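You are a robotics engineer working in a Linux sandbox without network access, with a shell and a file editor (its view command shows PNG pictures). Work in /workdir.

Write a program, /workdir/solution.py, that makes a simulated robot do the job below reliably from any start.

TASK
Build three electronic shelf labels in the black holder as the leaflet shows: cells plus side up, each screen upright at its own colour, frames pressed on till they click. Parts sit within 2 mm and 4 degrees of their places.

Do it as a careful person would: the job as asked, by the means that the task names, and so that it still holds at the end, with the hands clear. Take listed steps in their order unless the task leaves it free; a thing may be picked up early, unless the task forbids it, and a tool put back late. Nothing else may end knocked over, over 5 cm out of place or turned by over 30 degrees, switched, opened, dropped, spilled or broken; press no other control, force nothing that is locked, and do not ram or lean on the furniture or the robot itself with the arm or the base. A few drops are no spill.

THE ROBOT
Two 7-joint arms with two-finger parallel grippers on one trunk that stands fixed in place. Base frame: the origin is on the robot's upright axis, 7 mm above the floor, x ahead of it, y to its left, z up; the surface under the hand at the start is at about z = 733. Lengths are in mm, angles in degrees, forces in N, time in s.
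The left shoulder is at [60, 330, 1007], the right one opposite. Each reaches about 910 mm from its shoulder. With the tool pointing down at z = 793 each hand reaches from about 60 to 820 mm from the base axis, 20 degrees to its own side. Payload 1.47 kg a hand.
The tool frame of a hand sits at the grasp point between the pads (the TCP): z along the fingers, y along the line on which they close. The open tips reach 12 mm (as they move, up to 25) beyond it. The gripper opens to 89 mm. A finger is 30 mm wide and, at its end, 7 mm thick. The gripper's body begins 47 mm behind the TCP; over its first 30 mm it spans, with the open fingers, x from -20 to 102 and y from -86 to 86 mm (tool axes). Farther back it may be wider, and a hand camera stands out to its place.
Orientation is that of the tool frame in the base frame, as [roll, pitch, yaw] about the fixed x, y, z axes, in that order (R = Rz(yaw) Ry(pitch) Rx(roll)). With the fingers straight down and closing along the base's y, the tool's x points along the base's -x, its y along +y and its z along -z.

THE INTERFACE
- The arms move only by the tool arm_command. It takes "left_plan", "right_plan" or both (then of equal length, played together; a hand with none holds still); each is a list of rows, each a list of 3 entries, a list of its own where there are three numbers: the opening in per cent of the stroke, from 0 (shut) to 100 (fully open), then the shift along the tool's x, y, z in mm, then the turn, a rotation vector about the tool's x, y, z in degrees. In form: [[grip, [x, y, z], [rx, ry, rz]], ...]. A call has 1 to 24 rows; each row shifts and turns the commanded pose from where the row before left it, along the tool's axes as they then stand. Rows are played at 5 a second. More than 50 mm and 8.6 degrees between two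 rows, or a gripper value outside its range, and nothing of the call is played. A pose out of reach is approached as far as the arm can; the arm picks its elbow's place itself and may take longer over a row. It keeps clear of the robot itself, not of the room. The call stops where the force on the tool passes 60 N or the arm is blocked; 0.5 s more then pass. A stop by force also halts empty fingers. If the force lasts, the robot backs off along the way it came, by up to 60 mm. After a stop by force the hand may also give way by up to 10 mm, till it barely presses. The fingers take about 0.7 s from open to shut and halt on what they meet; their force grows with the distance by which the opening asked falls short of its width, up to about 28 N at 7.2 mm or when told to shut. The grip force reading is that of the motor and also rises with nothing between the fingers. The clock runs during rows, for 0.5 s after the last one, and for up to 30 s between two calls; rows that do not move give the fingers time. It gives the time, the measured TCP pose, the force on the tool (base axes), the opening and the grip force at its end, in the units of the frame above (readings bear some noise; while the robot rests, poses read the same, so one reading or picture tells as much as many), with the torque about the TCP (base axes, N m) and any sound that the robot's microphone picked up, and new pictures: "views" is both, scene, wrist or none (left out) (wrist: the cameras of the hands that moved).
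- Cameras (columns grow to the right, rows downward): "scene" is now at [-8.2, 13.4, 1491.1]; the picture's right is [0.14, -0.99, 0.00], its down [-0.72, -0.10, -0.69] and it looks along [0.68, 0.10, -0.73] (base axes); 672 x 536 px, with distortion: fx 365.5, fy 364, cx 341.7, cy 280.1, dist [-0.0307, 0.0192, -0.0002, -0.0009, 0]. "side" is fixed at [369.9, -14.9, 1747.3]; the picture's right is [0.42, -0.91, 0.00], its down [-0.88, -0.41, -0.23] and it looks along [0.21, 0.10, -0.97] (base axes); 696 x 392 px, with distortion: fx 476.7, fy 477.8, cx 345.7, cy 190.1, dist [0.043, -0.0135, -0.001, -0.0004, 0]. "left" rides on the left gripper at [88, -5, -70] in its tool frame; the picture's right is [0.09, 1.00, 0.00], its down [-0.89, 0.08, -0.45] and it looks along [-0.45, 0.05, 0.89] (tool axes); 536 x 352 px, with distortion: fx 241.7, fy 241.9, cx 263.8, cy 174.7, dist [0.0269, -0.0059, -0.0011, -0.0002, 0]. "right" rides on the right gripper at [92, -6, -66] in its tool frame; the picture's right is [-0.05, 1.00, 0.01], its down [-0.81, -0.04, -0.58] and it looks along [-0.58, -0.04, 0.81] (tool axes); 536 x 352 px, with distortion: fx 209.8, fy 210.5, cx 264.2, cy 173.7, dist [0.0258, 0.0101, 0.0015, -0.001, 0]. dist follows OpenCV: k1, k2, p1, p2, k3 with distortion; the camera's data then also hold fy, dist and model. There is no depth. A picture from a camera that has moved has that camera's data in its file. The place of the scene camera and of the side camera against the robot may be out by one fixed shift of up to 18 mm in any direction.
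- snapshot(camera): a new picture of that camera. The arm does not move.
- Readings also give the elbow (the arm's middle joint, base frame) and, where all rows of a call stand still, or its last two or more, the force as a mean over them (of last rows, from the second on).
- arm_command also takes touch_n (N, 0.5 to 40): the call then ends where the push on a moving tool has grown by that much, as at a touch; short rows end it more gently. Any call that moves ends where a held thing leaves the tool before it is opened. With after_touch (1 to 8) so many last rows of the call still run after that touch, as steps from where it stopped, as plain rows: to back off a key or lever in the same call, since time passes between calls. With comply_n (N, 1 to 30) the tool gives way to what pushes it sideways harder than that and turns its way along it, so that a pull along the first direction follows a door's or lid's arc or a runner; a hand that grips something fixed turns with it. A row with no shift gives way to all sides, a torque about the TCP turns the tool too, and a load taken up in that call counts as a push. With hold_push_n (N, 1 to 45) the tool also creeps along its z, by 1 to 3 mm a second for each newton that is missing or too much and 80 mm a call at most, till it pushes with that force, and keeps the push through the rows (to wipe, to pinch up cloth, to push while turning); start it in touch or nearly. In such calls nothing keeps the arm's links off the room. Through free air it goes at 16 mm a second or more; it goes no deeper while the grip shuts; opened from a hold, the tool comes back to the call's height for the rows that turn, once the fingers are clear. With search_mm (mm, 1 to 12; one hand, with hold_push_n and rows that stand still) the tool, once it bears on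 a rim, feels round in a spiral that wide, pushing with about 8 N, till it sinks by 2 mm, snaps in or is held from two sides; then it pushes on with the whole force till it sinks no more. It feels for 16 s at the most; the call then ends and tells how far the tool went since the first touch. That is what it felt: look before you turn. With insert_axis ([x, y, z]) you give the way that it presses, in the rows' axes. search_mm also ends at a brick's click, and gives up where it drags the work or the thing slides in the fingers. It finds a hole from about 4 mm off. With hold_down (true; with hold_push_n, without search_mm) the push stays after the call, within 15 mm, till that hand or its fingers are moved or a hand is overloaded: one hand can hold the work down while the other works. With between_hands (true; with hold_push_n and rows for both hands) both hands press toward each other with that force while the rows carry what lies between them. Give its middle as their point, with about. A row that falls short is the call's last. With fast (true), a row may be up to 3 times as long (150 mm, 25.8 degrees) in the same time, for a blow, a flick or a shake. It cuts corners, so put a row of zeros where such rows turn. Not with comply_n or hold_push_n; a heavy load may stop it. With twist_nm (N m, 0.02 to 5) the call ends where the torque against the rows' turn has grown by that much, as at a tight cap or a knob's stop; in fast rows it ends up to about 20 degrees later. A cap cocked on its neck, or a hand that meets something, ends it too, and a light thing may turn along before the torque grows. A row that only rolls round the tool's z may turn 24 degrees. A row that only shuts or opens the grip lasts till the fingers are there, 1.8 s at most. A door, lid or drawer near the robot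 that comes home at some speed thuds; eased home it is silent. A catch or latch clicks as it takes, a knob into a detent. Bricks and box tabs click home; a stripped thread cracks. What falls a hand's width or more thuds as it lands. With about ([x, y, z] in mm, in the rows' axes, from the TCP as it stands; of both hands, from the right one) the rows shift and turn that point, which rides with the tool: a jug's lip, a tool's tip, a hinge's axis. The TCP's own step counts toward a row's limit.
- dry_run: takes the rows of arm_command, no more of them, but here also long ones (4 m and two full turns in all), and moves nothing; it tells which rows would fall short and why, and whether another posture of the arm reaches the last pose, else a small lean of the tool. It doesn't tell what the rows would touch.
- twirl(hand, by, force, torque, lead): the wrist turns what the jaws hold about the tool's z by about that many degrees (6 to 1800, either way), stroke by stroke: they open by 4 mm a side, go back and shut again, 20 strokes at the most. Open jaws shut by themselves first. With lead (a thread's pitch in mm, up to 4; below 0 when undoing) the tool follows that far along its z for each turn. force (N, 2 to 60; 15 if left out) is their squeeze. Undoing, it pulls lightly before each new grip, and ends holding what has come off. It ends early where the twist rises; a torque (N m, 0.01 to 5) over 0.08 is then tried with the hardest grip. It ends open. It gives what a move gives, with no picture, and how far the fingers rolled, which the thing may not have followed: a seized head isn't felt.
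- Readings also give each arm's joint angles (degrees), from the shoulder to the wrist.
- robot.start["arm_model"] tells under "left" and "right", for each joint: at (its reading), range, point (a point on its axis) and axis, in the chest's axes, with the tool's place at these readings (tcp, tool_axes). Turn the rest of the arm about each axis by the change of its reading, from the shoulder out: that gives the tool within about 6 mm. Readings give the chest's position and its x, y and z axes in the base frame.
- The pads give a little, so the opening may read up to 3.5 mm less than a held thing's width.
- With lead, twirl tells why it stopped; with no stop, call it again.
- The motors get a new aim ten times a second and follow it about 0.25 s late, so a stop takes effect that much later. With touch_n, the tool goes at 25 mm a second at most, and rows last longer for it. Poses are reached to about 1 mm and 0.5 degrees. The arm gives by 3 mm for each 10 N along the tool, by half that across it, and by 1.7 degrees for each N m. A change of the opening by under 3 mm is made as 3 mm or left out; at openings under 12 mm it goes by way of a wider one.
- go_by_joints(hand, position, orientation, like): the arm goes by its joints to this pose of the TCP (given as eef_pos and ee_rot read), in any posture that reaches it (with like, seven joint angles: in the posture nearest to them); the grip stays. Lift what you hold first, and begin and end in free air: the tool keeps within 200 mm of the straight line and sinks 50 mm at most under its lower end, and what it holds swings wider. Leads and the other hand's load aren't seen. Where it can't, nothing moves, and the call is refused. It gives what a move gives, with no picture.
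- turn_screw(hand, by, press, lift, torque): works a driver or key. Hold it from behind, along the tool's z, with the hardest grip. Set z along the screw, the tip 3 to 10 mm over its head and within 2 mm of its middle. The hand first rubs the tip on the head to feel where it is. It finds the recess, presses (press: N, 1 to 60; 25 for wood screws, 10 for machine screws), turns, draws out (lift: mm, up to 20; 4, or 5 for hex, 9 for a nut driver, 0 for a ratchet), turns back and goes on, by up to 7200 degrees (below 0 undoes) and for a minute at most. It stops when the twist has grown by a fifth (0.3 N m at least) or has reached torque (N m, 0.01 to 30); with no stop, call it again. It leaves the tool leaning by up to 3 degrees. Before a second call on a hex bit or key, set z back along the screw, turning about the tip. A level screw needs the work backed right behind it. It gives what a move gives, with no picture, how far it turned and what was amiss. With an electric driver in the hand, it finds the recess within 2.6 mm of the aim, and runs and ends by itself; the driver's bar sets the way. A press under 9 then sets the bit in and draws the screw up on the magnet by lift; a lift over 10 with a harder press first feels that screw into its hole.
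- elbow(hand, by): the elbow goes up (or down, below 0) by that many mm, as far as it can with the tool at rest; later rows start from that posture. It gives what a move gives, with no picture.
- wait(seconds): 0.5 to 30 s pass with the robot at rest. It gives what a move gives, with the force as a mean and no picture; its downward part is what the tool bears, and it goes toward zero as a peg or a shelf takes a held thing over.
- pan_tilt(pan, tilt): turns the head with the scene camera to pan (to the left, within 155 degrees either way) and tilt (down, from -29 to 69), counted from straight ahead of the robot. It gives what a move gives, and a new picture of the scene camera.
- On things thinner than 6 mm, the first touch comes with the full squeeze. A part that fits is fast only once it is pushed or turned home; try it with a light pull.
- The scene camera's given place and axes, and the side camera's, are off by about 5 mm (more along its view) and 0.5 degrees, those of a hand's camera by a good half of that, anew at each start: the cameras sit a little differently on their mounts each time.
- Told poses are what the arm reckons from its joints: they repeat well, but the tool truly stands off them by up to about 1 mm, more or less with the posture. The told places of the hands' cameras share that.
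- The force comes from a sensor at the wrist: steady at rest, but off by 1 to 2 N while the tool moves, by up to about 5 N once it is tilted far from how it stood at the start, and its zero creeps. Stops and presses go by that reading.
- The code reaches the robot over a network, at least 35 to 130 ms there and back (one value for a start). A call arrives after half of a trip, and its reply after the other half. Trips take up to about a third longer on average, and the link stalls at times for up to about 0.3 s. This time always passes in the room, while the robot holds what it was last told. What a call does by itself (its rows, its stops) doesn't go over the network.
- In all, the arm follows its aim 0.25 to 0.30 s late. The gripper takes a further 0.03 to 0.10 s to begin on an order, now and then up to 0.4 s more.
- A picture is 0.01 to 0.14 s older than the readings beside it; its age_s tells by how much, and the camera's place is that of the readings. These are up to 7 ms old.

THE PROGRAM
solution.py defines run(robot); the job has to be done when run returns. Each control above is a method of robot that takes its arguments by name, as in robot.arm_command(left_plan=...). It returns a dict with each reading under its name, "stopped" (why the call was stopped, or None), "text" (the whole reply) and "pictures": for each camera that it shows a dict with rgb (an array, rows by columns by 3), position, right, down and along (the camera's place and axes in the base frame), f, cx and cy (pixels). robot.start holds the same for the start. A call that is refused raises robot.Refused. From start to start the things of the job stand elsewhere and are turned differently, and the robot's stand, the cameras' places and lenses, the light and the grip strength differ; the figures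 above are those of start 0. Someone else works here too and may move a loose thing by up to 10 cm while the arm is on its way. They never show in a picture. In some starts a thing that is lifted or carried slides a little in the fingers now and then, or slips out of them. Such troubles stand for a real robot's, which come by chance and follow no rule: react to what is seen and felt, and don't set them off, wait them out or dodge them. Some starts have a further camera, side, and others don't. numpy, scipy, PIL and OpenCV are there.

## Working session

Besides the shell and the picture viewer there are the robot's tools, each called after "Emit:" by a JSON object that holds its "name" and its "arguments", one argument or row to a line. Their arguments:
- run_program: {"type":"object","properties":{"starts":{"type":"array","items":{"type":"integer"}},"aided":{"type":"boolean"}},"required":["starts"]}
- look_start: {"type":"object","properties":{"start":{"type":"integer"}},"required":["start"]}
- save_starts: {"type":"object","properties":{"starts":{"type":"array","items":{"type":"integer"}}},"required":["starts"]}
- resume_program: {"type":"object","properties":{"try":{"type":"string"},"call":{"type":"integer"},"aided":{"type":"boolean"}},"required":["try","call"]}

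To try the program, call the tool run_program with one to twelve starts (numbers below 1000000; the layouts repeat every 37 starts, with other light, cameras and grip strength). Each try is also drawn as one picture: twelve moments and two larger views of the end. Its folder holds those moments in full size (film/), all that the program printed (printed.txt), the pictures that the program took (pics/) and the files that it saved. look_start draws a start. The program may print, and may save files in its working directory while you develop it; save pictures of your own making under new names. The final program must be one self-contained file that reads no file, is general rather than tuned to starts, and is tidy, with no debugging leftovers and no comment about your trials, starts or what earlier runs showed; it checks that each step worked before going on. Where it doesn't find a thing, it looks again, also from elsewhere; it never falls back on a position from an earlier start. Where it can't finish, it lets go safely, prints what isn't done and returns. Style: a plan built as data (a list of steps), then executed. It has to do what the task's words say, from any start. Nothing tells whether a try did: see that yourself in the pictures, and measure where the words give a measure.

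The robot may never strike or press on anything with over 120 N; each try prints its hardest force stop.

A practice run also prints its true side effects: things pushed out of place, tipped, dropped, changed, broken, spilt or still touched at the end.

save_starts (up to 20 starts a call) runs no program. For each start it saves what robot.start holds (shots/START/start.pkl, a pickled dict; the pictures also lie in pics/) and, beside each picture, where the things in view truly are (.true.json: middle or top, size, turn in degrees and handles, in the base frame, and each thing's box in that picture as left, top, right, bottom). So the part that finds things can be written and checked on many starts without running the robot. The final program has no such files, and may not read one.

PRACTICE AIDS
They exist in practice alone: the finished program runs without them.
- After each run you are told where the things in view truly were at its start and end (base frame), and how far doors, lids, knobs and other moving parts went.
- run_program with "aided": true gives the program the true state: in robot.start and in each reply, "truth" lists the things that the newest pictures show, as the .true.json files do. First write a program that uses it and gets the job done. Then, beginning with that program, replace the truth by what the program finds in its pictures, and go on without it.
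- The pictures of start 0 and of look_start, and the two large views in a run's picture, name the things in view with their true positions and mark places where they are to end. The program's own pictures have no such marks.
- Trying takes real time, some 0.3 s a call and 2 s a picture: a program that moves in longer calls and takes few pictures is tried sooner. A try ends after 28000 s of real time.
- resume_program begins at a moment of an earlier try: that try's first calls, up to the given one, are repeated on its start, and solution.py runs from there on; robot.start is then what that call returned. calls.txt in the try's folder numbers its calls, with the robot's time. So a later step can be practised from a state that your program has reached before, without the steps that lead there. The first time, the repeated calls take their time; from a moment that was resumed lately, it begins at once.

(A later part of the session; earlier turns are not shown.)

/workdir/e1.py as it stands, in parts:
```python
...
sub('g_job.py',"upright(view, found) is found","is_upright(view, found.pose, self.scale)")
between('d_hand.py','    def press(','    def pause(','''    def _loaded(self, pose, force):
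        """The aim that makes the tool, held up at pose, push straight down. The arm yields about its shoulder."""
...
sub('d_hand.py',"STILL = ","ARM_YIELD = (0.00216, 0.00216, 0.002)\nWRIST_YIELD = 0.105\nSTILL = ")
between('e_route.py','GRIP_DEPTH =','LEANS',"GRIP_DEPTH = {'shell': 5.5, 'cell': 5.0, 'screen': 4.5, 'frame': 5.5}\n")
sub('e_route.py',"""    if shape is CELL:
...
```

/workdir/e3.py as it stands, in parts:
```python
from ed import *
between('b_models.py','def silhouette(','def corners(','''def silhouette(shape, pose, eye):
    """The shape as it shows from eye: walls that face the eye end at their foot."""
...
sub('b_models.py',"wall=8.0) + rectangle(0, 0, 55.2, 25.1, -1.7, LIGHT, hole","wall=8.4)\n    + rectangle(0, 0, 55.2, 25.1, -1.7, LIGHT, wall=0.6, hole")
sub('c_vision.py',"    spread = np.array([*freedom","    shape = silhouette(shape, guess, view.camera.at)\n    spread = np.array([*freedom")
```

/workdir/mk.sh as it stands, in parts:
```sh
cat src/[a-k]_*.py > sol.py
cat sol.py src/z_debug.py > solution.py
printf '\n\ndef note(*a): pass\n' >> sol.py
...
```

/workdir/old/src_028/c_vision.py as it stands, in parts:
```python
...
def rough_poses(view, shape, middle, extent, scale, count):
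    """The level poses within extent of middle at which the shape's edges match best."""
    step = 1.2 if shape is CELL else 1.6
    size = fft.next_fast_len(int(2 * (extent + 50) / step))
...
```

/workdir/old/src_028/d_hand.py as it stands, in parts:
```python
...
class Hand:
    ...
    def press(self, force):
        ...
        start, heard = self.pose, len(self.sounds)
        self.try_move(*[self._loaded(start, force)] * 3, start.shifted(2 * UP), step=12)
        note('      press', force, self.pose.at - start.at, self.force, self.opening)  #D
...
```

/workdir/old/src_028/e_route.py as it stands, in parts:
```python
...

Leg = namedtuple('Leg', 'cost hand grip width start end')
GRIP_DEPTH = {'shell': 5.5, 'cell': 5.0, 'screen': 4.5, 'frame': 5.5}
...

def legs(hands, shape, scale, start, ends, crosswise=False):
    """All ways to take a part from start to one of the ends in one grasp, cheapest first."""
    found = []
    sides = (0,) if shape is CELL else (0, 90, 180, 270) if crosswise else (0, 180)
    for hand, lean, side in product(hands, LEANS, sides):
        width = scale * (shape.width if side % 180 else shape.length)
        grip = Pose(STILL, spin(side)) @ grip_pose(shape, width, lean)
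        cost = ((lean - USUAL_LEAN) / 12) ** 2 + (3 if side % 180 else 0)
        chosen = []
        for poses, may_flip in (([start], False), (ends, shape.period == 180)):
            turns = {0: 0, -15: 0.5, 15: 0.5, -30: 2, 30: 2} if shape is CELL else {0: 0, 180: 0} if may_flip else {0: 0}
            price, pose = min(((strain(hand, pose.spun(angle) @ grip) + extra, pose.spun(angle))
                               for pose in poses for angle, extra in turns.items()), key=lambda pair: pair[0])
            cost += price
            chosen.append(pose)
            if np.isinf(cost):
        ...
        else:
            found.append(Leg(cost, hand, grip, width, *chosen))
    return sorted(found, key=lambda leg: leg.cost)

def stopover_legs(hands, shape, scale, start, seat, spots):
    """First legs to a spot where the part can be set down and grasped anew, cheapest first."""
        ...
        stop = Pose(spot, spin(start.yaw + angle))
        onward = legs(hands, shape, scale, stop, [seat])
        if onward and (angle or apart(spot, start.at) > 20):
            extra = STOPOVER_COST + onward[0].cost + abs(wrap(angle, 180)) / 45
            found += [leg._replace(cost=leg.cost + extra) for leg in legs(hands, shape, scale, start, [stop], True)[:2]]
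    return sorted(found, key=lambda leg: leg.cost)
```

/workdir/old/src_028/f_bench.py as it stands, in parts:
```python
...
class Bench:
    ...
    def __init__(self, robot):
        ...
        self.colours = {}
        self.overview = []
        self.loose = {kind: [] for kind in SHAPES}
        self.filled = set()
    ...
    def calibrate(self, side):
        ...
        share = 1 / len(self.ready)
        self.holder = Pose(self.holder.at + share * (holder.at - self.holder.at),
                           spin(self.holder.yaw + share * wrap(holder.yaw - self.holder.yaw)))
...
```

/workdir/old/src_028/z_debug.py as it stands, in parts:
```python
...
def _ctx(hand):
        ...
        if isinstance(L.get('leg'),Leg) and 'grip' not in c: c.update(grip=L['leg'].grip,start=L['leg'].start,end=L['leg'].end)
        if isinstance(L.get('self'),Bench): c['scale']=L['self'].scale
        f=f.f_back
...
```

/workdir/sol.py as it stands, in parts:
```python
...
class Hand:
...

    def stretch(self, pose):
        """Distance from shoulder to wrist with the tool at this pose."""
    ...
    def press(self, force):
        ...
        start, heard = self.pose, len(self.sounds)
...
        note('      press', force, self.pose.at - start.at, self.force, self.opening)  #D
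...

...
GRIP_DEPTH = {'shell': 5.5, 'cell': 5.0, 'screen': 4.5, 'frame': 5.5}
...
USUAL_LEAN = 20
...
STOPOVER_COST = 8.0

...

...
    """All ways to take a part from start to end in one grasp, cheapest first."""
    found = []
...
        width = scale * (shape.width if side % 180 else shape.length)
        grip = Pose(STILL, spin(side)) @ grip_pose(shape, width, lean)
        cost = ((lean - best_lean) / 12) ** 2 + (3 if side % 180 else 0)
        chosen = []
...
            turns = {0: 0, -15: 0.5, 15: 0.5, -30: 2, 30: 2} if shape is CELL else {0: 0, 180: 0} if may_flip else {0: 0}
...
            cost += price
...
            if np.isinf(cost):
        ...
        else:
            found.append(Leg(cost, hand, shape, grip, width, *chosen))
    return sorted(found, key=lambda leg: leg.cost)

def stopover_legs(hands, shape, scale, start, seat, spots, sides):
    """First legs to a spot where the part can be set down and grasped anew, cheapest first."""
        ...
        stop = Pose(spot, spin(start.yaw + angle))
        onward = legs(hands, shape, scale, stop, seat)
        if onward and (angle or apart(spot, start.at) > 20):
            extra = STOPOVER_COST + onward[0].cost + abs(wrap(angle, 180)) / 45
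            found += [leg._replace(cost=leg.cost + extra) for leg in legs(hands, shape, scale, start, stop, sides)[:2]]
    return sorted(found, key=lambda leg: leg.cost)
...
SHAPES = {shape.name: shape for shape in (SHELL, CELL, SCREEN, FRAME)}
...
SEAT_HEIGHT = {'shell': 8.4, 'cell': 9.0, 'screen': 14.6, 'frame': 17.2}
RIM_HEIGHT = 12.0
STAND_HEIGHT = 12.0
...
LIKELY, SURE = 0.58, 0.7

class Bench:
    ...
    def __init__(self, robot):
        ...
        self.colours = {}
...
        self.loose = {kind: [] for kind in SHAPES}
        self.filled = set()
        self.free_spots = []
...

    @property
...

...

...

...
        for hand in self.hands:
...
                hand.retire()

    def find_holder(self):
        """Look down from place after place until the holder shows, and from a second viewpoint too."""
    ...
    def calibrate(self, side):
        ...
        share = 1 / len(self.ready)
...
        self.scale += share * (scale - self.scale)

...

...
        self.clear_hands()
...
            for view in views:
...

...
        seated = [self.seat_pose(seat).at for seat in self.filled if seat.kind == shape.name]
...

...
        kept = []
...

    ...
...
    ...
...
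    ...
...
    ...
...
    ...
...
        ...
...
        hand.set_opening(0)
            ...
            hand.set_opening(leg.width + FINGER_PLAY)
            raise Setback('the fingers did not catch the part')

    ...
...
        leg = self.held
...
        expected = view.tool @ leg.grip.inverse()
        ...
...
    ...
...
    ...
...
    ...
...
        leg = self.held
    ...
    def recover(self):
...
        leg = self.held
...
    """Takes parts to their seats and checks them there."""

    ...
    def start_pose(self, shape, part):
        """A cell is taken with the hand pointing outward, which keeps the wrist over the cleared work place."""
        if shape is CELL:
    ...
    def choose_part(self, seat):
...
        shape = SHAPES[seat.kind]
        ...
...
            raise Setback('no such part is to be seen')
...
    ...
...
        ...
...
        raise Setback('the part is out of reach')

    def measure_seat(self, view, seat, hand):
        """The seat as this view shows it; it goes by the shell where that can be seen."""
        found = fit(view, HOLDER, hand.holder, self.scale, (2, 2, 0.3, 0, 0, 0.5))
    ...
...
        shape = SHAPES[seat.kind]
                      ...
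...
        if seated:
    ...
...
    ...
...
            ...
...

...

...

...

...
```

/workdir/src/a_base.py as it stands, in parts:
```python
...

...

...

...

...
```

```bash
cd /workdir && cp -r src old/src_028 && cat > e4.py <<'E'
from ed import *
sub('a_base.py',"    @property\n    def yaw",'''    def toward(self, other, share):
        """The pose this share of the way to the other."""
        change = self.inverse() @ other
        return self @ Pose(share * change.at, turn(share * turn_vector(change.axes)))

    @property
    def yaw'''.replace('def toward','def blended'))
sub('b_models.py',"SCREEN = Shape","DISC = CELL._replace(edges=np.array(circle(0, 12.25, -0.5, ANY)))\nSCREEN = Shape")
between('c_vision.py','def search(','def search_holder','''def search_cells(view, middle, extent, scale, count):
    """Bright grey discs, rated by their outline and their red ring, which fades with distance."""
    fits = []
    for pose in rough_poses(view, CELL, middle, extent, scale, count) + rough_poses(view, DISC, middle, extent, scale, count):
        ring, disc = (fit(view, shape, pose, scale, (2, 2, 1, 0, 0, 0), 2) for shape in (CELL, DISC))
        _, yellow, red = cues(patch(view, pose, scale, (-7, 7), (-7, 7)).mean((0, 1)))
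        if abs(yellow) < 0.33 and abs(red) < 0.25:
            fits.append(max(ring, disc, key=lambda found: found.quality)._replace(quality=(ring.quality + disc.quality) / 2))
    return fits


def search(view, shape, middle, extent, scale, count):
    """Fits of the shape around middle."""
    if shape is CELL:
        return search_cells(view, middle, extent, scale, count + 4)
    fits = [fit(view, shape, pose, scale, (5, 5, 12, 0, 0, 5))
            for pose in rough_poses(view, shape, middle, extent, scale, count)]
    return [fit(view, shape, half_turned(found.pose, scale), scale)
            if shape is SCREEN and not is_upright(view, found.pose, scale) else found for found in fits]


''')
sub('c_vision.py',"step = 1.2 if shape is CELL else 1.6","step = 1.6 if shape.period else 1.2")
sub('d_hand.py',"self.try_move(*[self._loaded(start, force)] * 3, start.shifted(2 * UP), step=12)","self.try_move(*[self._loaded(start, force)] * 3, start.shifted(UP), step=15)")
sub('e_route.py',"Leg = namedtuple('Leg', 'cost hand grip width start end')","Leg = namedtuple('Leg', 'cost hand shape grip width start end')")
sub('e_route.py',"Leg(cost, hand, grip, width","Leg(cost, hand, shape, grip, width")
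sub('e_route.py',"def legs(hands, shape, scale, start, ends, crosswise=False):","def legs(hands, shape, scale, start, end, sides=LENGTHWISE, best_lean=USUAL_LEAN):")
sub('e_route.py',"from start to one of the ends","from start to end")
sub('e_route.py',"""    sides = (0,) if shape is CELL else (0, 90, 180, 270) if crosswise else (0, 180)
    for hand, lean, side in product(hands, LEANS, sides):""","""    for hand, lean, side in product(hands, LEANS, (0,) if shape is CELL else sides):""")
sub('e_route.py',"((lean - USUAL_LEAN) / 12)","((lean - best_lean) / 12)")
sub('e_route.py',"for poses, may_flip in (([start], False), (ends, shape.period == 180)):","for pose, may_flip in ((start, False), (end, shape.period == 180)):")
sub('e_route.py',"""            price, pose = min(((strain(hand, pose.spun(angle) @ grip) + extra, pose.spun(angle))
                               for pose in poses for angle, extra in turns.items()), key=lambda pair: pair[0])
            cost += price
            chosen.append(pose)""","""            price, angle = min((strain(hand, pose.spun(angle) @ grip) + extra, angle) for angle, extra in turns.items())
            cost += price
            chosen.append(pose.spun(angle))""")
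sub('e_route.py',"STOPOVER_COST = ","LENGTHWISE, CROSSWISE = (0, 180), (90, 270)\nSTOPOVER_COST = ")
sub('e_route.py',"seat, spots):","seat, spots, sides):")
sub('e_route.py',"stop, [seat])","stop, seat)")
sub('e_route.py',"start, [stop], True)","start, stop, sides)")

sub('f_bench.py',"""        self.overview = []
""","""        self.surveys = 0
""")
sub('f_bench.py',"        self.free_spots = []\n","        self.free_spots = []\n        self.mirages = []\n")
between('f_bench.py','    def clear_hands(','    def find_holder','''    def on_holder(self, point):
        x, y, _ = self.holder.inverse()(point) / self.scale
        return abs(x) < HOLDER.length / 2 and abs(y) < HOLDER.width / 2

    def on_stand(self, point):
        return point[2] > self.holder.at[2] + STAND_HEIGHT - 4.5 and not self.on_holder(point)

    def clear_hands(self, but=None):
        for hand in self.hands:
            if hand is not but and not hand.resting:
                hand.retire()

''')
sub('d_hand.py',"    def stretch(",'''    @property
    def resting(self):
        return np.linalg.norm(self.pose.at - self.rest.at) < 5

    def stretch(''')
between('f_bench.py','        self.holder = Pose(self.holder.at + share','        self.scale +=',"        self.holder = self.holder.blended(holder, share)\n")
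between('f_bench.py','    def survey(',None,'''    def view_over(self, point, height, hand=None):
        """A picture from this height over the holder's plate, straight above the point, and the hand that took it."""
        hand = hand or min(self.ready, key=lambda hand: apart(hand.shoulder, point))
        self.clear_hands(but=hand)
        goal = hand.lens_at(np.append(point[:2], self.holder.at[2] + height), self.holder.yaw + 90, 25)
        way = [hand.overhead(hand.aim), hand.overhead(goal)] if apart(hand.aim.at, goal.at) > 120 else []
        hand.asked_opening = STROKE
        hand.move(*way, goal)
        return hand.look(), hand

    def survey(self, *kinds):
        """Look over the whole work place for parts of these kinds, from other viewpoints each time."""
        if not self.ready:
            raise Setback('neither hand reaches the holder')
        shift = 45 * toward(-110 * self.surveys) * (self.surveys > 0)
        self.surveys += 1
        views = [self.view_over(self.holder(shift + (x, y, 0)), 320)[0]
                 for x, y in ((-190, 0), (-170, -190), (0, -170), (170, -190), (190, 0))]
        self.clear_hands()
        for kind in kinds:
            self.loose[kind] = []
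            usual = STAND_HEIGHT if kind in ('cell', 'screen') else 0
            for view in views:
                self.take_stock(view, SHAPES[kind], view.camera.at, 290, (usual,) if self.surveys == 1 else HEIGHTS)
            note(kind, 'seen', [(*p.pose.at[:2].round(), p.colour or '', round(p.quality, 2)) for p in self.loose[kind]])  #D

    def take_stock(self, view, shape, middle, extent, heights=HEIGHTS, least=LIKELY):
        """Remember the parts of this shape that a view shows around middle, other than those built in."""
        seated = [self.seat_pose(seat).at for seat in self.filled if seat.kind == shape.name]
        for height in heights:
            level = np.append(middle[:2], self.holder.at[2] + height)
            for pose, _, quality, _ in search(view, shape, level, extent, self.scale, 8 + len(seated)):
                suspect = self.on_holder(pose.at) or any(apart(pose.at, at) < 15 for at in self.mirages)
                if quality > (SURE if suspect else least) and all(apart(pose.at, at) > 8 for at in seated):
                    self.remember(shape, Part(pose, screen_colour(view, pose, self.scale) if shape is SCREEN else None, quality))

    def remember(self, shape, part):
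        """Add a part to the known ones; of two sightings in one place the clearer one counts."""
        kept = []
        for known in sorted(self.loose[shape.name] + [part], key=lambda known: -known.quality):
            if all(apart(known.pose.at, other.pose.at) > 0.8 * shape.width for other in kept):
                kept.append(known)
        self.loose[shape.name] = kept
''')
sub('f_bench.py',"LIKELY, SURE = ","HEIGHTS = (-3.0, 4.5, STAND_HEIGHT, 19.0)\nLIKELY, SURE = ")
sub('f_bench.py',"SEAT_HEIGHT = ","SEATS = [Seat(kind, bay, pocket) for kind in SHAPES for bay in BAYS for pocket in ((-1, 1) if kind == 'cell' else (0,))]\nSEAT_HEIGHT = ")
E
python e4.py
cat > src/g_job.py <<'E'


# ---------------------------------------------------------------- handling

CARRY_HEIGHT = 28.0
HOVER = 10.0
CLOSE_LOOK = 160.0
FINGER_PLAY = 11.0


class Handler(Bench):
    """Picks parts up, watches them in the fingers and sets them down."""

    def __init__(self, robot):
        super().__init__(robot)
        self.held, self.held_part = None, None
        self.balks = []

    def carried(self, tool, width):
        """The tool pose raised so that its load clears the other parts."""
        return tool.shifted(max(self.holder.at[2] + CARRY_HEIGHT - tool(nip(width))[2], 12) * UP)

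    def lookout(self, tool, width):
        return stand_off(self.carried(tool, width), 0)

    def over_rim(self, hand, tool, width, gap):
        """The tool pose raised or lowered so that the finger tips are just above the shells' rims."""
        return tool.shifted((hand.holder.at[2] + RIM_HEIGHT * self.scale + gap - tool(nip(width))[2]) * UP)

    def in_shell(self, point):
        return any((abs(self.seat_pose(seat).inverse()(point)[:2]) < (37, 21)).all() for seat in self.filled if seat.kind == 'shell')

    def lies_flat(self, shape, pose):
        """Whether this is a thin part with no room for the finger tips under it."""
        return shape.name in ('cell', 'screen') and not self.on_stand(pose.at)

    def confirm(self, view, shape, part, pose):
        """Where the part truly is. If it has gone, look around for it and give None."""
        found, tilted = (fit(view, shape, pose, self.scale, freedom, 4) for freedom in (LEVEL, FREE))
        if tilted.quality > found.quality + 0.1:
            found = tilted
        same = shape is not SCREEN or (is_upright(view, found.pose, self.scale)
                                       and screen_colour(view, found.pose, self.scale) == part.colour)
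        note('  confirm', found.quality, pose.inverse()(found.pose.at), 'h', found.pose.at[2] - self.holder.at[2], found.pose.tilt)  #D
        if found.quality > SURE and same:
            return Pose(found.pose.at, pose.axes) if shape is CELL else found.pose.levelled()
        self.mirages.append(pose.at)
        self.take_stock(view, shape, pose.at, 130)
        return None

    def pick(self, part, leg):
        """Take the part up. False if it lies otherwise than was thought; what was seen is then remembered."""
        hand, shape = leg.hand, leg.shape
        lookout = self.lookout(leg.start @ leg.grip, leg.width)
        hand.asked_opening = min(leg.width + FINGER_PLAY, STROKE)
        hand.move(hand.overhead(lookout), lookout)
        self.loose[shape.name].remove(part)
        pose = self.confirm(hand.look(), shape, part, leg.start)
        if pose and self.lies_flat(shape, pose) and not self.lies_flat(shape, leg.start):
            self.remember(shape, part._replace(pose=pose))
            return False
        if pose:
            hand.move(self.carried(pose @ leg.grip, leg.width))
            hand.try_move((pose @ leg.grip).shifted(12 * UP), step=4, touch_n=4)
            pose = self.confirm(hand.look(), shape, part, pose)
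        if not pose:
            return False
        try:
            self.grasp(leg, pose)
        except Setback:
            self.remember(shape, part._replace(pose=pose))
            self.balks.append(pose.at)
            raise
        self.held, self.held_part = leg._replace(start=pose, grip=pose.inverse() @ hand.pose), part
        if not self.on_holder(pose.at) and shape.period == 180:
            self.free_spots.append(pose.at[:2])
        hand.move(hand.aim.shifted(6 * UP), self.carried(hand.aim, leg.width), step=6)
        return True

    def grasp(self, leg, pose):
        """Lower the open fingers round the part, as far as they can go, and shut them."""
        hand, take = leg.hand, pose @ leg.grip
        flat = self.lies_flat(leg.shape, pose)
        if flat and self.in_shell(pose.at):
            take, flat = self.over_rim(hand, take, leg.width, 0.4), False
        if hand.try_move(take.shifted(10 * UP), take.shifted(-4 * flat * UP), step=1 if flat else 2, touch_n=3):
            hand.settle(take, 0.6)
        elif hand.pose(nip(leg.width))[2] > pose.at[2] - 3:
            raise Setback('the fingers met something beside the part')
        hand.set_opening(0)
        note('  grip', hand.opening - leg.width, hand.force, 'depth', pose.at[2] - hand.pose(nip(leg.width))[2])  #D
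        if abs(hand.opening - leg.width) > 2.5:
            hand.set_opening(leg.width + FINGER_PLAY)
            raise Setback('the fingers did not catch the part')

    def still_held(self):
        return abs(self.held.hand.opening - self.held.width) < 3

    def measure_grip(self, view, trust):
        """Measure how the part sits in the fingers now; True if it has slid. trust: the weight of a small change."""
        leg = self.held
        if not self.still_held():
            raise Setback('the part has slipped out of the fingers')
        expected = view.tool @ leg.grip.inverse()
        tips = (0, -8, 8) if leg.shape.period else (0,)
        freedom = (0.5, 0.8, 2.5, 5, 0.5, 0.5) if leg.shape.period else (0.5, 0.8, 2.5, 0, 0, 0)
        fits = [fit(view, leg.shape, expected @ Pose((0, 0, sag), turn((tip, 0, 0))), self.scale, freedom, 1.5)
                for sag, tip in product((0, -2.5, -5), tips)]
        changes = [expected.inverse() @ found.pose for found in fits]
        best = np.argmax([found.quality - abs(change.at) @ (0.02, 0.02, 0.005) - 0.003 * change.tilt
                          for found, change in zip(fits, changes)])
        note('  in hand', fits[best].quality, changes[best].at, turn_vector(changes[best].axes))  #D
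        if fits[best].quality < 0.5:
            raise Setback('the part does not show in the fingers')
        slid = np.linalg.norm(changes[best].at) > 2.2 or changes[best].tilt > 5
        pose = expected.blended(fits[best].pose, 1 if slid else trust)
        self.held = leg._replace(grip=pose.inverse() @ view.tool)
        view.hide(corners(leg.shape, pose, self.scale))
        return slid

    def hover(self, pose):
        """Bring the held part over this pose and measure it once more there, for it may have slid on the way."""
        hand = self.held.hand
        hand.move(self.carried(pose @ self.held.grip, self.held.width), step=25)
        for _ in range(3):
            hand.move((pose @ self.held.grip).shifted(self.hover_height() * UP), step=4, touch_n=4)
            if not self.measure_grip(hand.look(), 0.5):
                return

    def hover_height(self):
        return HOVER + 5 * (self.held.shape is CELL)

    def lower(self, pose):
        """Lower the hovering part till it rests; how far above the pose that is."""
        hand, put = self.held.hand, pose @ self.held.grip
        hand.settle(put.shifted(HOVER * UP), 0.35)
        gap = hand.feel_down(put.shifted(-4 * UP)) - 4
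        note('  down', hand.pose.at - put.at, hand.force)  #D
        return gap

    def let_go(self):
        leg, self.held = self.held, None
        leg.hand.set_opening(leg.width + 7)
        leg.hand.move(self.carried(leg.hand.aim, leg.width), step=8)

    def set_aside(self, pose):
        """Set the held part down outside the holder."""
        leg = self.held
        put = pose @ leg.grip
        leg.hand.move(self.carried(leg.hand.aim, leg.width), self.carried(put, leg.width), step=25)
        if leg.hand.try_move(put.shifted(HOVER * UP), step=3, touch_n=3):
            self.lower(pose)
        self.remember(leg.shape, self.held_part._replace(pose=pose))
        self.free_spots = [spot for spot in self.free_spots if apart(spot, pose.at) > 60]
        self.let_go()

    def spots_for(self, shape):
        return [np.append(spot, self.table_height + shape.height * self.scale) for spot in self.free_spots]

    def recover(self):
        """After a setback: put back what is still held, or look for what has slipped out."""
        leg = self.held
        if leg and self.still_held():
            spots = self.spots_for(leg.shape) if self.on_holder(leg.start.at) else []
            try:
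                self.set_aside(Pose(min(spots, key=lambda spot: apart(spot, leg.start.at), default=leg.start.at), leg.start.axes))
            except Setback:
                if self.held and self.still_held():
                    leg.hand.feel_down(leg.hand.aim.shifted((self.table_height - leg.hand.aim.at[2]) * UP))
        if self.held:
            place = (leg.hand.pose @ leg.grip.inverse()).at
            if not self.still_held():
                leg.hand.try_move(leg.hand.aim.shifted(10 * UP))
            self.let_go()
            self.take_stock(self.view_over(place, CLOSE_LOOK + 50, leg.hand)[0], leg.shape, place, 150)
            note('  LOST at', place, [(*p.pose.at.round(), p.colour or '', round(p.quality, 2)) for p in self.loose[leg.shape.name]])  #D


# ---------------------------------------------------------------- building

GRIPPED_PRESS = (9, 16, 22, 28)
TOP_PRESS = (26, 35, 43, 50)
NUDGES = ((0, 0), (0, 1), (0, -1), (1, 0), (-1, 0))


class Builder(Handler):
    """Takes parts to their seats and checks them there."""

    def __init__(self, robot):
        super().__init__(robot)
        self.clicked = set()

    def start_pose(self, shape, part):
        """A cell is taken with the hand pointing outward, which keeps the wrist over the cleared work place."""
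        if shape is CELL:
            return Pose(part.pose.at, spin(heading_of(part.pose.at - self.holder((0, -500, 0))) - 90))
        return part.pose

    def choose_part(self, seat):
        """The loose part for this seat: first one astray on the holder, else so that the other seats are served well too."""
        shape = SHAPES[seat.kind]
        colour = self.colours[seat.bay] if shape is SCREEN else None
        others = [self.seat_pose(other) for other in SEATS
                  if other.kind == seat.kind and other != seat and other not in self.filled and colour is None]

        def candidates():
            return [part for part in self.loose[seat.kind]
                    if part.colour == colour and all(apart(part.pose.at, other.at) > 3 for other in others)]

        if not candidates():
            self.survey(seat.kind)
        parts = candidates()
        if not parts:
            raise Setback('no such part is to be seen')
        for part in parts:
            if self.on_holder(part.pose.at):
                return part
        costs = [[min([leg.cost for leg in legs(self.ready, shape, self.scale, self.start_pose(shape, part), end)]
                      + [2 * STOPOVER_COST]) + 200 * max(0.75 - part.quality, 0) * (1 if number else 2) for part in parts]
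                 for number, end in enumerate([self.seat_pose(seat)] + others[:len(parts) - 1])]
        return parts[linear_sum_assignment(costs)[1][0]]

    def choose_leg(self, shape, part, end, direct=True):
        """The cheapest carry that the arm can follow, to the end or to a stopover. A grasp that balked is varied."""
        start = self.start_pose(shape, part)
        balks = sum(apart(at, start.at) < 15 for at in self.balks)
        across = shape is not CELL and balks % 3 == 2
        if shape is CELL:
            start = start.spun((0, 50, -50, 90)[balks % 4])
        lean = 0 if self.lies_flat(shape, start) else USUAL_LEAN
        choices = legs(self.ready, shape, self.scale, start, end, best_lean=lean)[:8] if direct and not across else []
        if len(choices) < 8 or choices[0].cost > 3:
            spots = self.spots_for(shape) + [start.at] * (not self.on_holder(start.at) and not across)
            sides = CROSSWISE if across else LENGTHWISE + CROSSWISE
            choices += stopover_legs(self.ready, shape, self.scale, start, end, spots, sides)[:8]
        for leg in sorted(choices, key=lambda leg: leg.cost):
            take, put = leg.start @ leg.grip, leg.end @ leg.grip
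            first, second = self.lookout(take, leg.width), self.lookout(put, leg.width)
            if leg.hand.can_follow([leg.hand.overhead(first), first, take, self.carried(take, leg.width), second, put]):
                note('  leg', leg.hand.side, 'cost', leg.cost, 'lean', 180 - leg.grip.tilt, 'twist', leg.hand.twist(take), leg.start.at, leg.end.at)  #D
                return leg
        self.balks.append(start.at)
        self.mirages.append(start.at)
        self.loose[shape.name].remove(part)
        raise Setback('the part is out of reach')

    def measure_seat(self, view, seat, hand):
        """The seat as this view shows it; it goes by the shell where that can be seen."""
        found = fit(view, HOLDER, hand.holder, self.scale, (2, 2, 0.3, 0, 0, 0.5))
        holder = found.pose if found.quality > SURE else hand.holder
        pose = self.seat_pose(seat, holder)
        if seat.kind != 'shell':
            bay = self.seat_pose(Seat('shell', seat.bay, 0), holder)
            shell = fit(view, SHELL, bay, self.scale, (0.5, 0.5, 0.2, 0, 0, 0.7), 1.5)
            note('  holder', found.quality, self.seat_pose(seat, hand.holder).inverse()(pose.at), 'shell', shell.quality, bay.inverse()(shell.pose.at), shell.pose.yaw - bay.yaw)  #D
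            if shell.quality > 0.4:
                pose = shell.pose @ bay.inverse() @ pose
        return pose

    def check(self, view, seat, hand):
        """Whether the view shows the right part in this seat. If not, the seat counts as open and parts nearby as loose."""
        shape = SHAPES[seat.kind]
        pose = self.seat_pose(seat, fit(view, HOLDER, hand.holder, self.scale, (2, 2, 0.3, 0, 0, 0.5)).pose)
        found = fit(view, shape, pose, self.scale, FREE if shape.period == 180 else LEVEL)
        off = pose.inverse() @ found.pose
        seated = (found.quality > LIKELY and apart(off.at, STILL) < 2 and abs(off.at[2]) < 2.5 + (shape is CELL)
                  and off.tilt < 3.5 and (shape is CELL or abs(off.yaw) < 3))
        if seated and shape is SCREEN:
            seated = (is_upright(view, found.pose, self.scale)
                      and screen_colour(view, found.pose, self.scale) == self.colours[seat.bay])
        note('  SEATED' if seated else '  NOT SEATED', seat.kind, found.quality, off.at, turn_vector(off.axes))  #D
        if seated:
            self.filled.add(seat)
            self.loose[seat.kind] = [part for part in self.loose[seat.kind] if apart(part.pose.at, pose.at) > 8]
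        else:
            self.filled.discard(seat)
            self.take_stock(view, shape, pose.at, 100)
        return seated

    def inspect(self, seat, hand=None):
        view, hand = self.view_over(self.seat_pose(seat).at, CLOSE_LOOK, hand)
        return self.check(view, seat, hand)

    def beneath(self, seat):
        """The seats of the layer that this one rests on."""
        kinds = list(SHAPES)
        return [other for other in SEATS if other.bay == seat.bay and seat not in self.clicked
                and kinds.index(other.kind) == kinds.index(seat.kind) - 1]

    def place(self, seat):
        hand, shape, width = self.held.hand, self.held.shape, self.held.width
        hand.move(self.lookout(self.held.end @ self.held.grip, width), step=25)
        view = hand.look()
        self.measure_grip(view, 0.7)
        if shape is not CELL and not all([self.check(view, other, hand) for other in self.beneath(seat)]):
            raise Setback('the part beneath has left its seat')
        pose = self.measure_seat(view, seat, hand).spun(self.held.end.yaw - self.holder.yaw)
        self.hover(pose)
        if shape is CELL:
            put = self.over_rim(hand, pose @ self.held.grip, width, 0.8)
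            hand.move(put, step=2, touch_n=4)
            hand.settle(put, 0.25)
        elif not any(self.lower(pose @ Pose((*nudge, 0))) < 3.3 for nudge in NUDGES):
            self.unblock(seat)
        elif shape is FRAME and seat not in self.clicked and self.still_held() and hand.bear_down(GRIPPED_PRESS, 2.0):
            self.clicked.add(seat)
        self.let_go()

    def unblock(self, seat):
        raise Setback('the part does not go down into its seat')

    def build_in(self, seat):
        """Bring a part to this seat, by way of stopovers if need be, and see it sit there."""
        for other in self.beneath(seat):
            self.build_in(other)
        end = self.seat_pose(seat)
        for _ in range(6):
            if seat in self.filled:
                return
            part = self.choose_part(seat)
            if apart(part.pose.at, end.at) < 3:
                if self.inspect(seat):
                    return
                part = self.choose_part(seat)
            self.clear_hands()
            leg = self.choose_leg(SHAPES[seat.kind], part, end)
            if not self.pick(part, leg):
                continue
            if apart(leg.end.at, end.at) > 1:
                in_place = apart(leg.end.at, leg.start.at) < 1
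                self.set_aside(Pose(self.held.start.at if in_place else leg.end.at, leg.end.axes))
                continue
            self.place(seat)
            if self.inspect(seat, leg.hand):
                return
        raise Setback('the part is not in its seat')

    def press_tool(self, seat, opening):
        """A hand and its pose for pressing. It leans far, since a hard push along the fingers folds their tips."""
        choices = [(hand, nip_at(self.seat_pose(seat, hand.holder).at, hand.holder.yaw + 90, lean, opening))
                   for lean in (62, 55, 48, 40)
                   for hand in sorted(self.ready, key=lambda hand: apart(hand.shoulder, self.seat_pose(seat).at))]
        for hand, tool in choices:
            if np.isfinite(strain(hand, tool)) and hand.can_follow([hand.overhead(tool), tool]):
                return hand, tool
        raise Setback('the frame is out of reach')

    def press_top(self, seat):
        """Press the frame ever harder, with a finger tip on each of its ends; True at a click."""
        opening = FRAME.length * self.scale - 8.5
        self.clear_hands()
        hand, tool = self.press_tool(seat, opening)
        note('  top', hand.side, opening, 180 - tool.tilt)  #D
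        hand.asked_opening = opening
        hand.move(hand.overhead(tool), tool.shifted(15 * UP))
        clicked = False
        for force in TOP_PRESS:
            hand.set_opening(opening)
            hand.settle(tool.shifted(7 * UP), 0.5)
            gap = hand.feel_down(tool.shifted(-3 * UP), 2) - 3
            note('  top gap', gap)  #D
            clicked = -1.5 < gap < 2.2 and hand.press(force)
            hand.set_opening(opening + 20)
            hand.try_move(tool.shifted(12 * UP), step=6)
            if clicked or not -1.5 < gap < 2.2:
                break
        self.clear_hands()
        return clicked

    def press_home(self, seat):
        """Have the frame click, and see that the label still sits in the holder. A frame that will not click is refitted."""
        self.build_in(seat)
        if seat not in self.clicked and self.press_top(seat):
            self.clicked.add(seat)
        if not self.inspect(seat):
            raise Setback('the frame has left its seat')
        if seat not in self.clicked:
            self.take_off(seat)
            raise Setback('the frame did not click')

    def take_off(self, seat):
        """Lay the part in this seat aside."""
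        shape, pose = SHAPES[seat.kind], self.seat_pose(seat)
        part = Part(pose, self.colours[seat.bay] if shape is SCREEN else None, 1.0)
        self.filled.discard(seat)
        self.remember(shape, part)
        self.clear_hands()
        leg = self.choose_leg(shape, part, pose, direct=False)
        if self.pick(part, leg):
            self.set_aside(leg.end)
E
cat > src/h_plan.py <<'E'


# ---------------------------------------------------------------- the plan

Step = namedtuple('Step', 'name action arguments')
PLAN = [
    Step('move the hands aside', Builder.clear_hands, ()),
    Step('find the holder', Builder.find_holder, ()),
    Step('measure the left hand against the holder', Builder.calibrate, ('left',)),
    Step('measure the right hand against the holder', Builder.calibrate, ('right',)),
    Step('look over the parts', Builder.survey, tuple(SHAPES)),
    *(Step(f'fit a {seat.kind} in label {seat.bay + 2}', Builder.build_in, (seat,)) for seat in SEATS),
    *(Step(f'press frame {seat.bay + 2} home', Builder.press_home, (seat,)) for seat in SEATS if seat.kind == 'frame'),
]
TIDY_UP = [Step('free the fingers', Builder.recover, ()), PLAN[0]]
ATTEMPTS = 6


def attempt(robot, builder, step):
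    try:
        step.action(builder, *step.arguments)
    except (Setback, robot.Refused) as trouble:
        print(f'{step.name}: {trouble}')
        return False
    return True


def run(robot):
    builder = Builder(robot)
    for number, step in enumerate(PLAN):
        for _ in range(ATTEMPTS):
            note(step.name, max(hand.reading['time_s'] for hand in builder.hands))  #D
            done = attempt(robot, builder, step)
            for chore in TIDY_UP:
                attempt(robot, builder, chore)
            if done:
                break
        else:
            print('Not done:', '; '.join(later.name for later in PLAN[number:]))
            return
    print('All three labels are built and their frames have clicked.')
E
python - <<'E'
from ed import *
sub('z_debug.py',"        if isinstance(L.get('self'),Bench): c['scale']=L['self'].scale","""        if isinstance(L.get('self'),Bench):
            c['scale']=L['self'].scale
            if L['self'].held: c['grip']=L['self'].held.grip""")
E
sh mk.sh; python -m pyflakes sol.py 2>&1 | head; python -c "import sol"
```

```text
python3.13: No module named pyflakes
```

```bash
cd /workdir && wc -l src/*.py && cat src/a_base.py src/b_models.py
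```

```text
  130 src/a_base.py
   68 src/b_models.py
  261 src/c_vision.py
  191 src/d_hand.py
   66 src/e_route.py
  147 src/f_bench.py
  390 src/g_job.py
   41 src/h_plan.py
   38 src/z_debug.py
 1332 total
"""Build three electronic shelf labels in the black holder.

The hands work leaning forward: that lengthens their reach, makes the hand
cameras look down, and lets the low corners of the fingers (the "nip") hold
flat parts by their upper edge. Parts are found and measured by fitting edge
models to the pictures. Lengths are in mm, angles in degrees, forces in N.
"""
from collections import namedtuple
from itertools import product

import cv2
import numpy as np
from scipy import fft
from scipy.ndimage import gaussian_filter, gaussian_filter1d, maximum_filter
from scipy.optimize import least_squares, linear_sum_assignment
from scipy.spatial.transform import Rotation

UP = np.array([0.0, 0.0, 1.0])


class Setback(Exception):
    """Something did not go as planned; the step looks again and retries."""


# ---------------------------------------------------------------- geometry

def turn(vector):
    return Rotation.from_rotvec(vector, degrees=True).as_matrix()


def turn_vector(matrix):
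    return Rotation.from_matrix(matrix).as_rotvec(degrees=True)


def spin(angle):
    cos, sin = np.cos(np.radians(angle)), np.sin(np.radians(angle))
    return np.array([[cos, -sin, 0], [sin, cos, 0], [0, 0, 1]])


def toward(heading):
    return spin(heading)[:, 0]


def heading_of(vector):
    return float(np.degrees(np.arctan2(vector[1], vector[0])))


def wrap(angle, period=360.0):
    return (angle + period / 2) % period - period / 2


def apart(a, b):
    """Distance of two points as seen from above."""
    return float(np.hypot(a[0] - b[0], a[1] - b[1]))


class Pose:
    """A position with three axes."""

    def __init__(self, at, axes=np.eye(3)):
        self.at, self.axes = np.array(at, float), np.array(axes, float)

    def __call__(self, points):
        return np.asarray(points, float) @ self.axes.T + self.at

    def __matmul__(self, other):
        return Pose(self(other.at), self.axes @ other.axes)

    def inverse(self):
        return Pose(-self.at @ self.axes, self.axes.T)

    def shifted(self, by):
        return Pose(self.at + by, self.axes)

    def spun(self, angle):
        return Pose(self.at, self.axes @ spin(angle))

    def levelled(self):
        return Pose(self.at, spin(self.yaw))

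    def blended(self, other, share):
        """The pose this share of the way to the other."""
        change = self.inverse() @ other
        return self @ Pose(share * change.at, turn(share * turn_vector(change.axes)))

    @property
    def yaw(self):
        return heading_of(self.axes[:, 0])

    @property
    def tilt(self):
        return float(np.degrees(np.arccos(np.clip(self.axes[2, 2], -1, 1))))


# ---------------------------------------------------------------- the hand's shape

STROKE = 88.7
FINGER_HALF_WIDTH = 15.0
FINGER_THICKNESS = 7.0


def tip_length(opening):
    """How far the finger tips stand beyond the TCP; they swing on 55 mm links."""
    return np.sqrt(55.0 ** 2 - (35.5 - (STROKE - opening) / 2) ** 2) - 29.7


def leaning(heading, lean):
    """Tool axes with the camera toward heading and the tips leaning that way."""
    return spin(heading) @ np.diag([1.0, -1.0, -1.0]) @ turn([0, lean, 0])


def nip(opening):
    """The point between the fingers' low corners, in the tool's axes."""
    return np.array([-FINGER_HALF_WIDTH, 0, tip_length(opening)])


def nip_at(point, heading, lean, opening):
    """The tool pose that puts the nip at this point."""
    axes = leaning(heading, lean)
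    return Pose(point - axes @ nip(opening), axes)


def tool_heading(tool):
    return heading_of(tool.axes[:, 1]) + 90


def tool_pose(reading, side):
    axes = Rotation.from_euler('xyz', reading[side + '_ee_rot'], degrees=True).as_matrix()
    return Pose(reading[side + '_eef_pos'], axes)


# ---------------------------------------------------------------- the parts' shapes
# Proportions only: all are multiplied by the scale measured on the holder.
# A part's origin is the middle of its top face (for the shell: of its deck).

LIGHT, DARK, YELLOW, ANY, RED_LINE = range(5)
BAYS = (-1, 0, 1)
BAY_PITCH = 95.2
POCKET_OFFSET = 14.3
STRIP_OFFSET = -35.0
PANEL_OFFSET = -3.8


def edge(start, end, z, cue, weight=1.0, wall=0.0):
    """Rows of point, outward normal, cue, weight and the height of the wall below; the inside lies to the left."""
    start, end = np.array(start, float), np.array(end, float)
    length = np.linalg.norm(end - start)
    along = (end - start) / length
    count = max(1, round(length / 4))
    return [[*(start + along * length * (i + 0.5) / count), z, along[1], -along[0], 0, cue, weight, wall]
            for i in range(count)]


def rectangle(x, y, width, depth, z, cue, weight=1.0, wall=0.0, hole=False):
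    corners = [(x + sx * width / 2, y + sy * depth / 2) for sx, sy in ((-1, -1), (1, -1), (1, 1), (-1, 1))]
    if hole:
        corners.reverse()
    return [row for i in range(4) for row in edge(corners[i - 1], corners[i], z, cue, weight, wall)]


def circle(x, radius, z, cue, weight=1.0, wall=0.0):
    return [[x + radius * np.cos(a), radius * np.sin(a), z, np.cos(a), np.sin(a), 0, cue, weight, wall]
            for a in np.arange(20) * np.pi / 10]


Shape = namedtuple('Shape', 'name length width height period edges')

STRIP = Shape('strip', 80.4, 15.4, 0.0, 180, np.array(rectangle(0, 0, 80.4, 15.4, 0, LIGHT)))
HOLDER = Shape('holder', 295.0, 79.0, 8.0, 360, np.array(
    [row for bay in (-1, 0, 1) for row in rectangle(bay * BAY_PITCH, STRIP_OFFSET, 80.4, 15.4, 0, LIGHT)]
    + edge((147.5, -44), (147.5, -14), 0, DARK) + edge((147.5, 14), (147.5, 35), 0, DARK)
    + edge((-147.5, 35), (-147.5, 14), 0, DARK) + edge((-147.5, -14), (-147.5, -44), 0, DARK)
    + edge((147.5, 35), (-147.5, 35), 0, DARK, 0.5)))
SHELL = Shape('shell', 74.0, 42.0, 8.4, 180, np.array(
    rectangle(0, 0, 74, 42, 0, ANY, 0.5, wall=8.4)
    + [row for x in (-POCKET_OFFSET, POCKET_OFFSET)
       for row in rectangle(x, 0, 4.6, 15.8, -5, YELLOW) + circle(x, 12.9, -0.5, ANY, 0.15)]))
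CELL = Shape('cell', 24.5, 24.5, 5.0, 0, np.array(
    circle(0, 8.75, 0, RED_LINE) + circle(0, 12.25, -0.5, ANY, 0.1)))
DISC = CELL._replace(edges=np.array(circle(0, 12.25, -0.5, ANY)))
SCREEN = Shape('screen', 60.0, 30.0, 5.0, 360, np.array(
    rectangle(0, PANEL_OFFSET, 55.6, 18.1, 0, LIGHT) + rectangle(0, 0, 60, 30, 0, DARK, 0.3)))
FRAME = Shape('frame', 74.0, 42.0, 8.2, 180, np.array(
    rectangle(0, 0, 73.6, 41.7, -0.2, LIGHT, wall=8.4)
    + rectangle(0, 0, 55.2, 25.1, -1.7, LIGHT, wall=0.6, hole=True)))


def silhouette(shape, pose, eye):
    """The shape as it shows from eye: walls that face the eye end at their foot."""
    edges = shape.edges.copy()
    edges[:, 2] -= edges[:, 8] * (((pose.inverse()(eye) - edges[:, :3]) * edges[:, 3:6]).sum(1) > 0)
    return shape._replace(edges=edges)


def corners(shape, pose, scale, margin=1.0):
    """The corners of the box that holds a part."""
    half = np.array([shape.length, shape.width]) * scale / 2 + margin
    return pose([(*half * signs, z) for signs in product((-1, 1), (-1, 1)) for z in (0, -shape.height * scale)])
```

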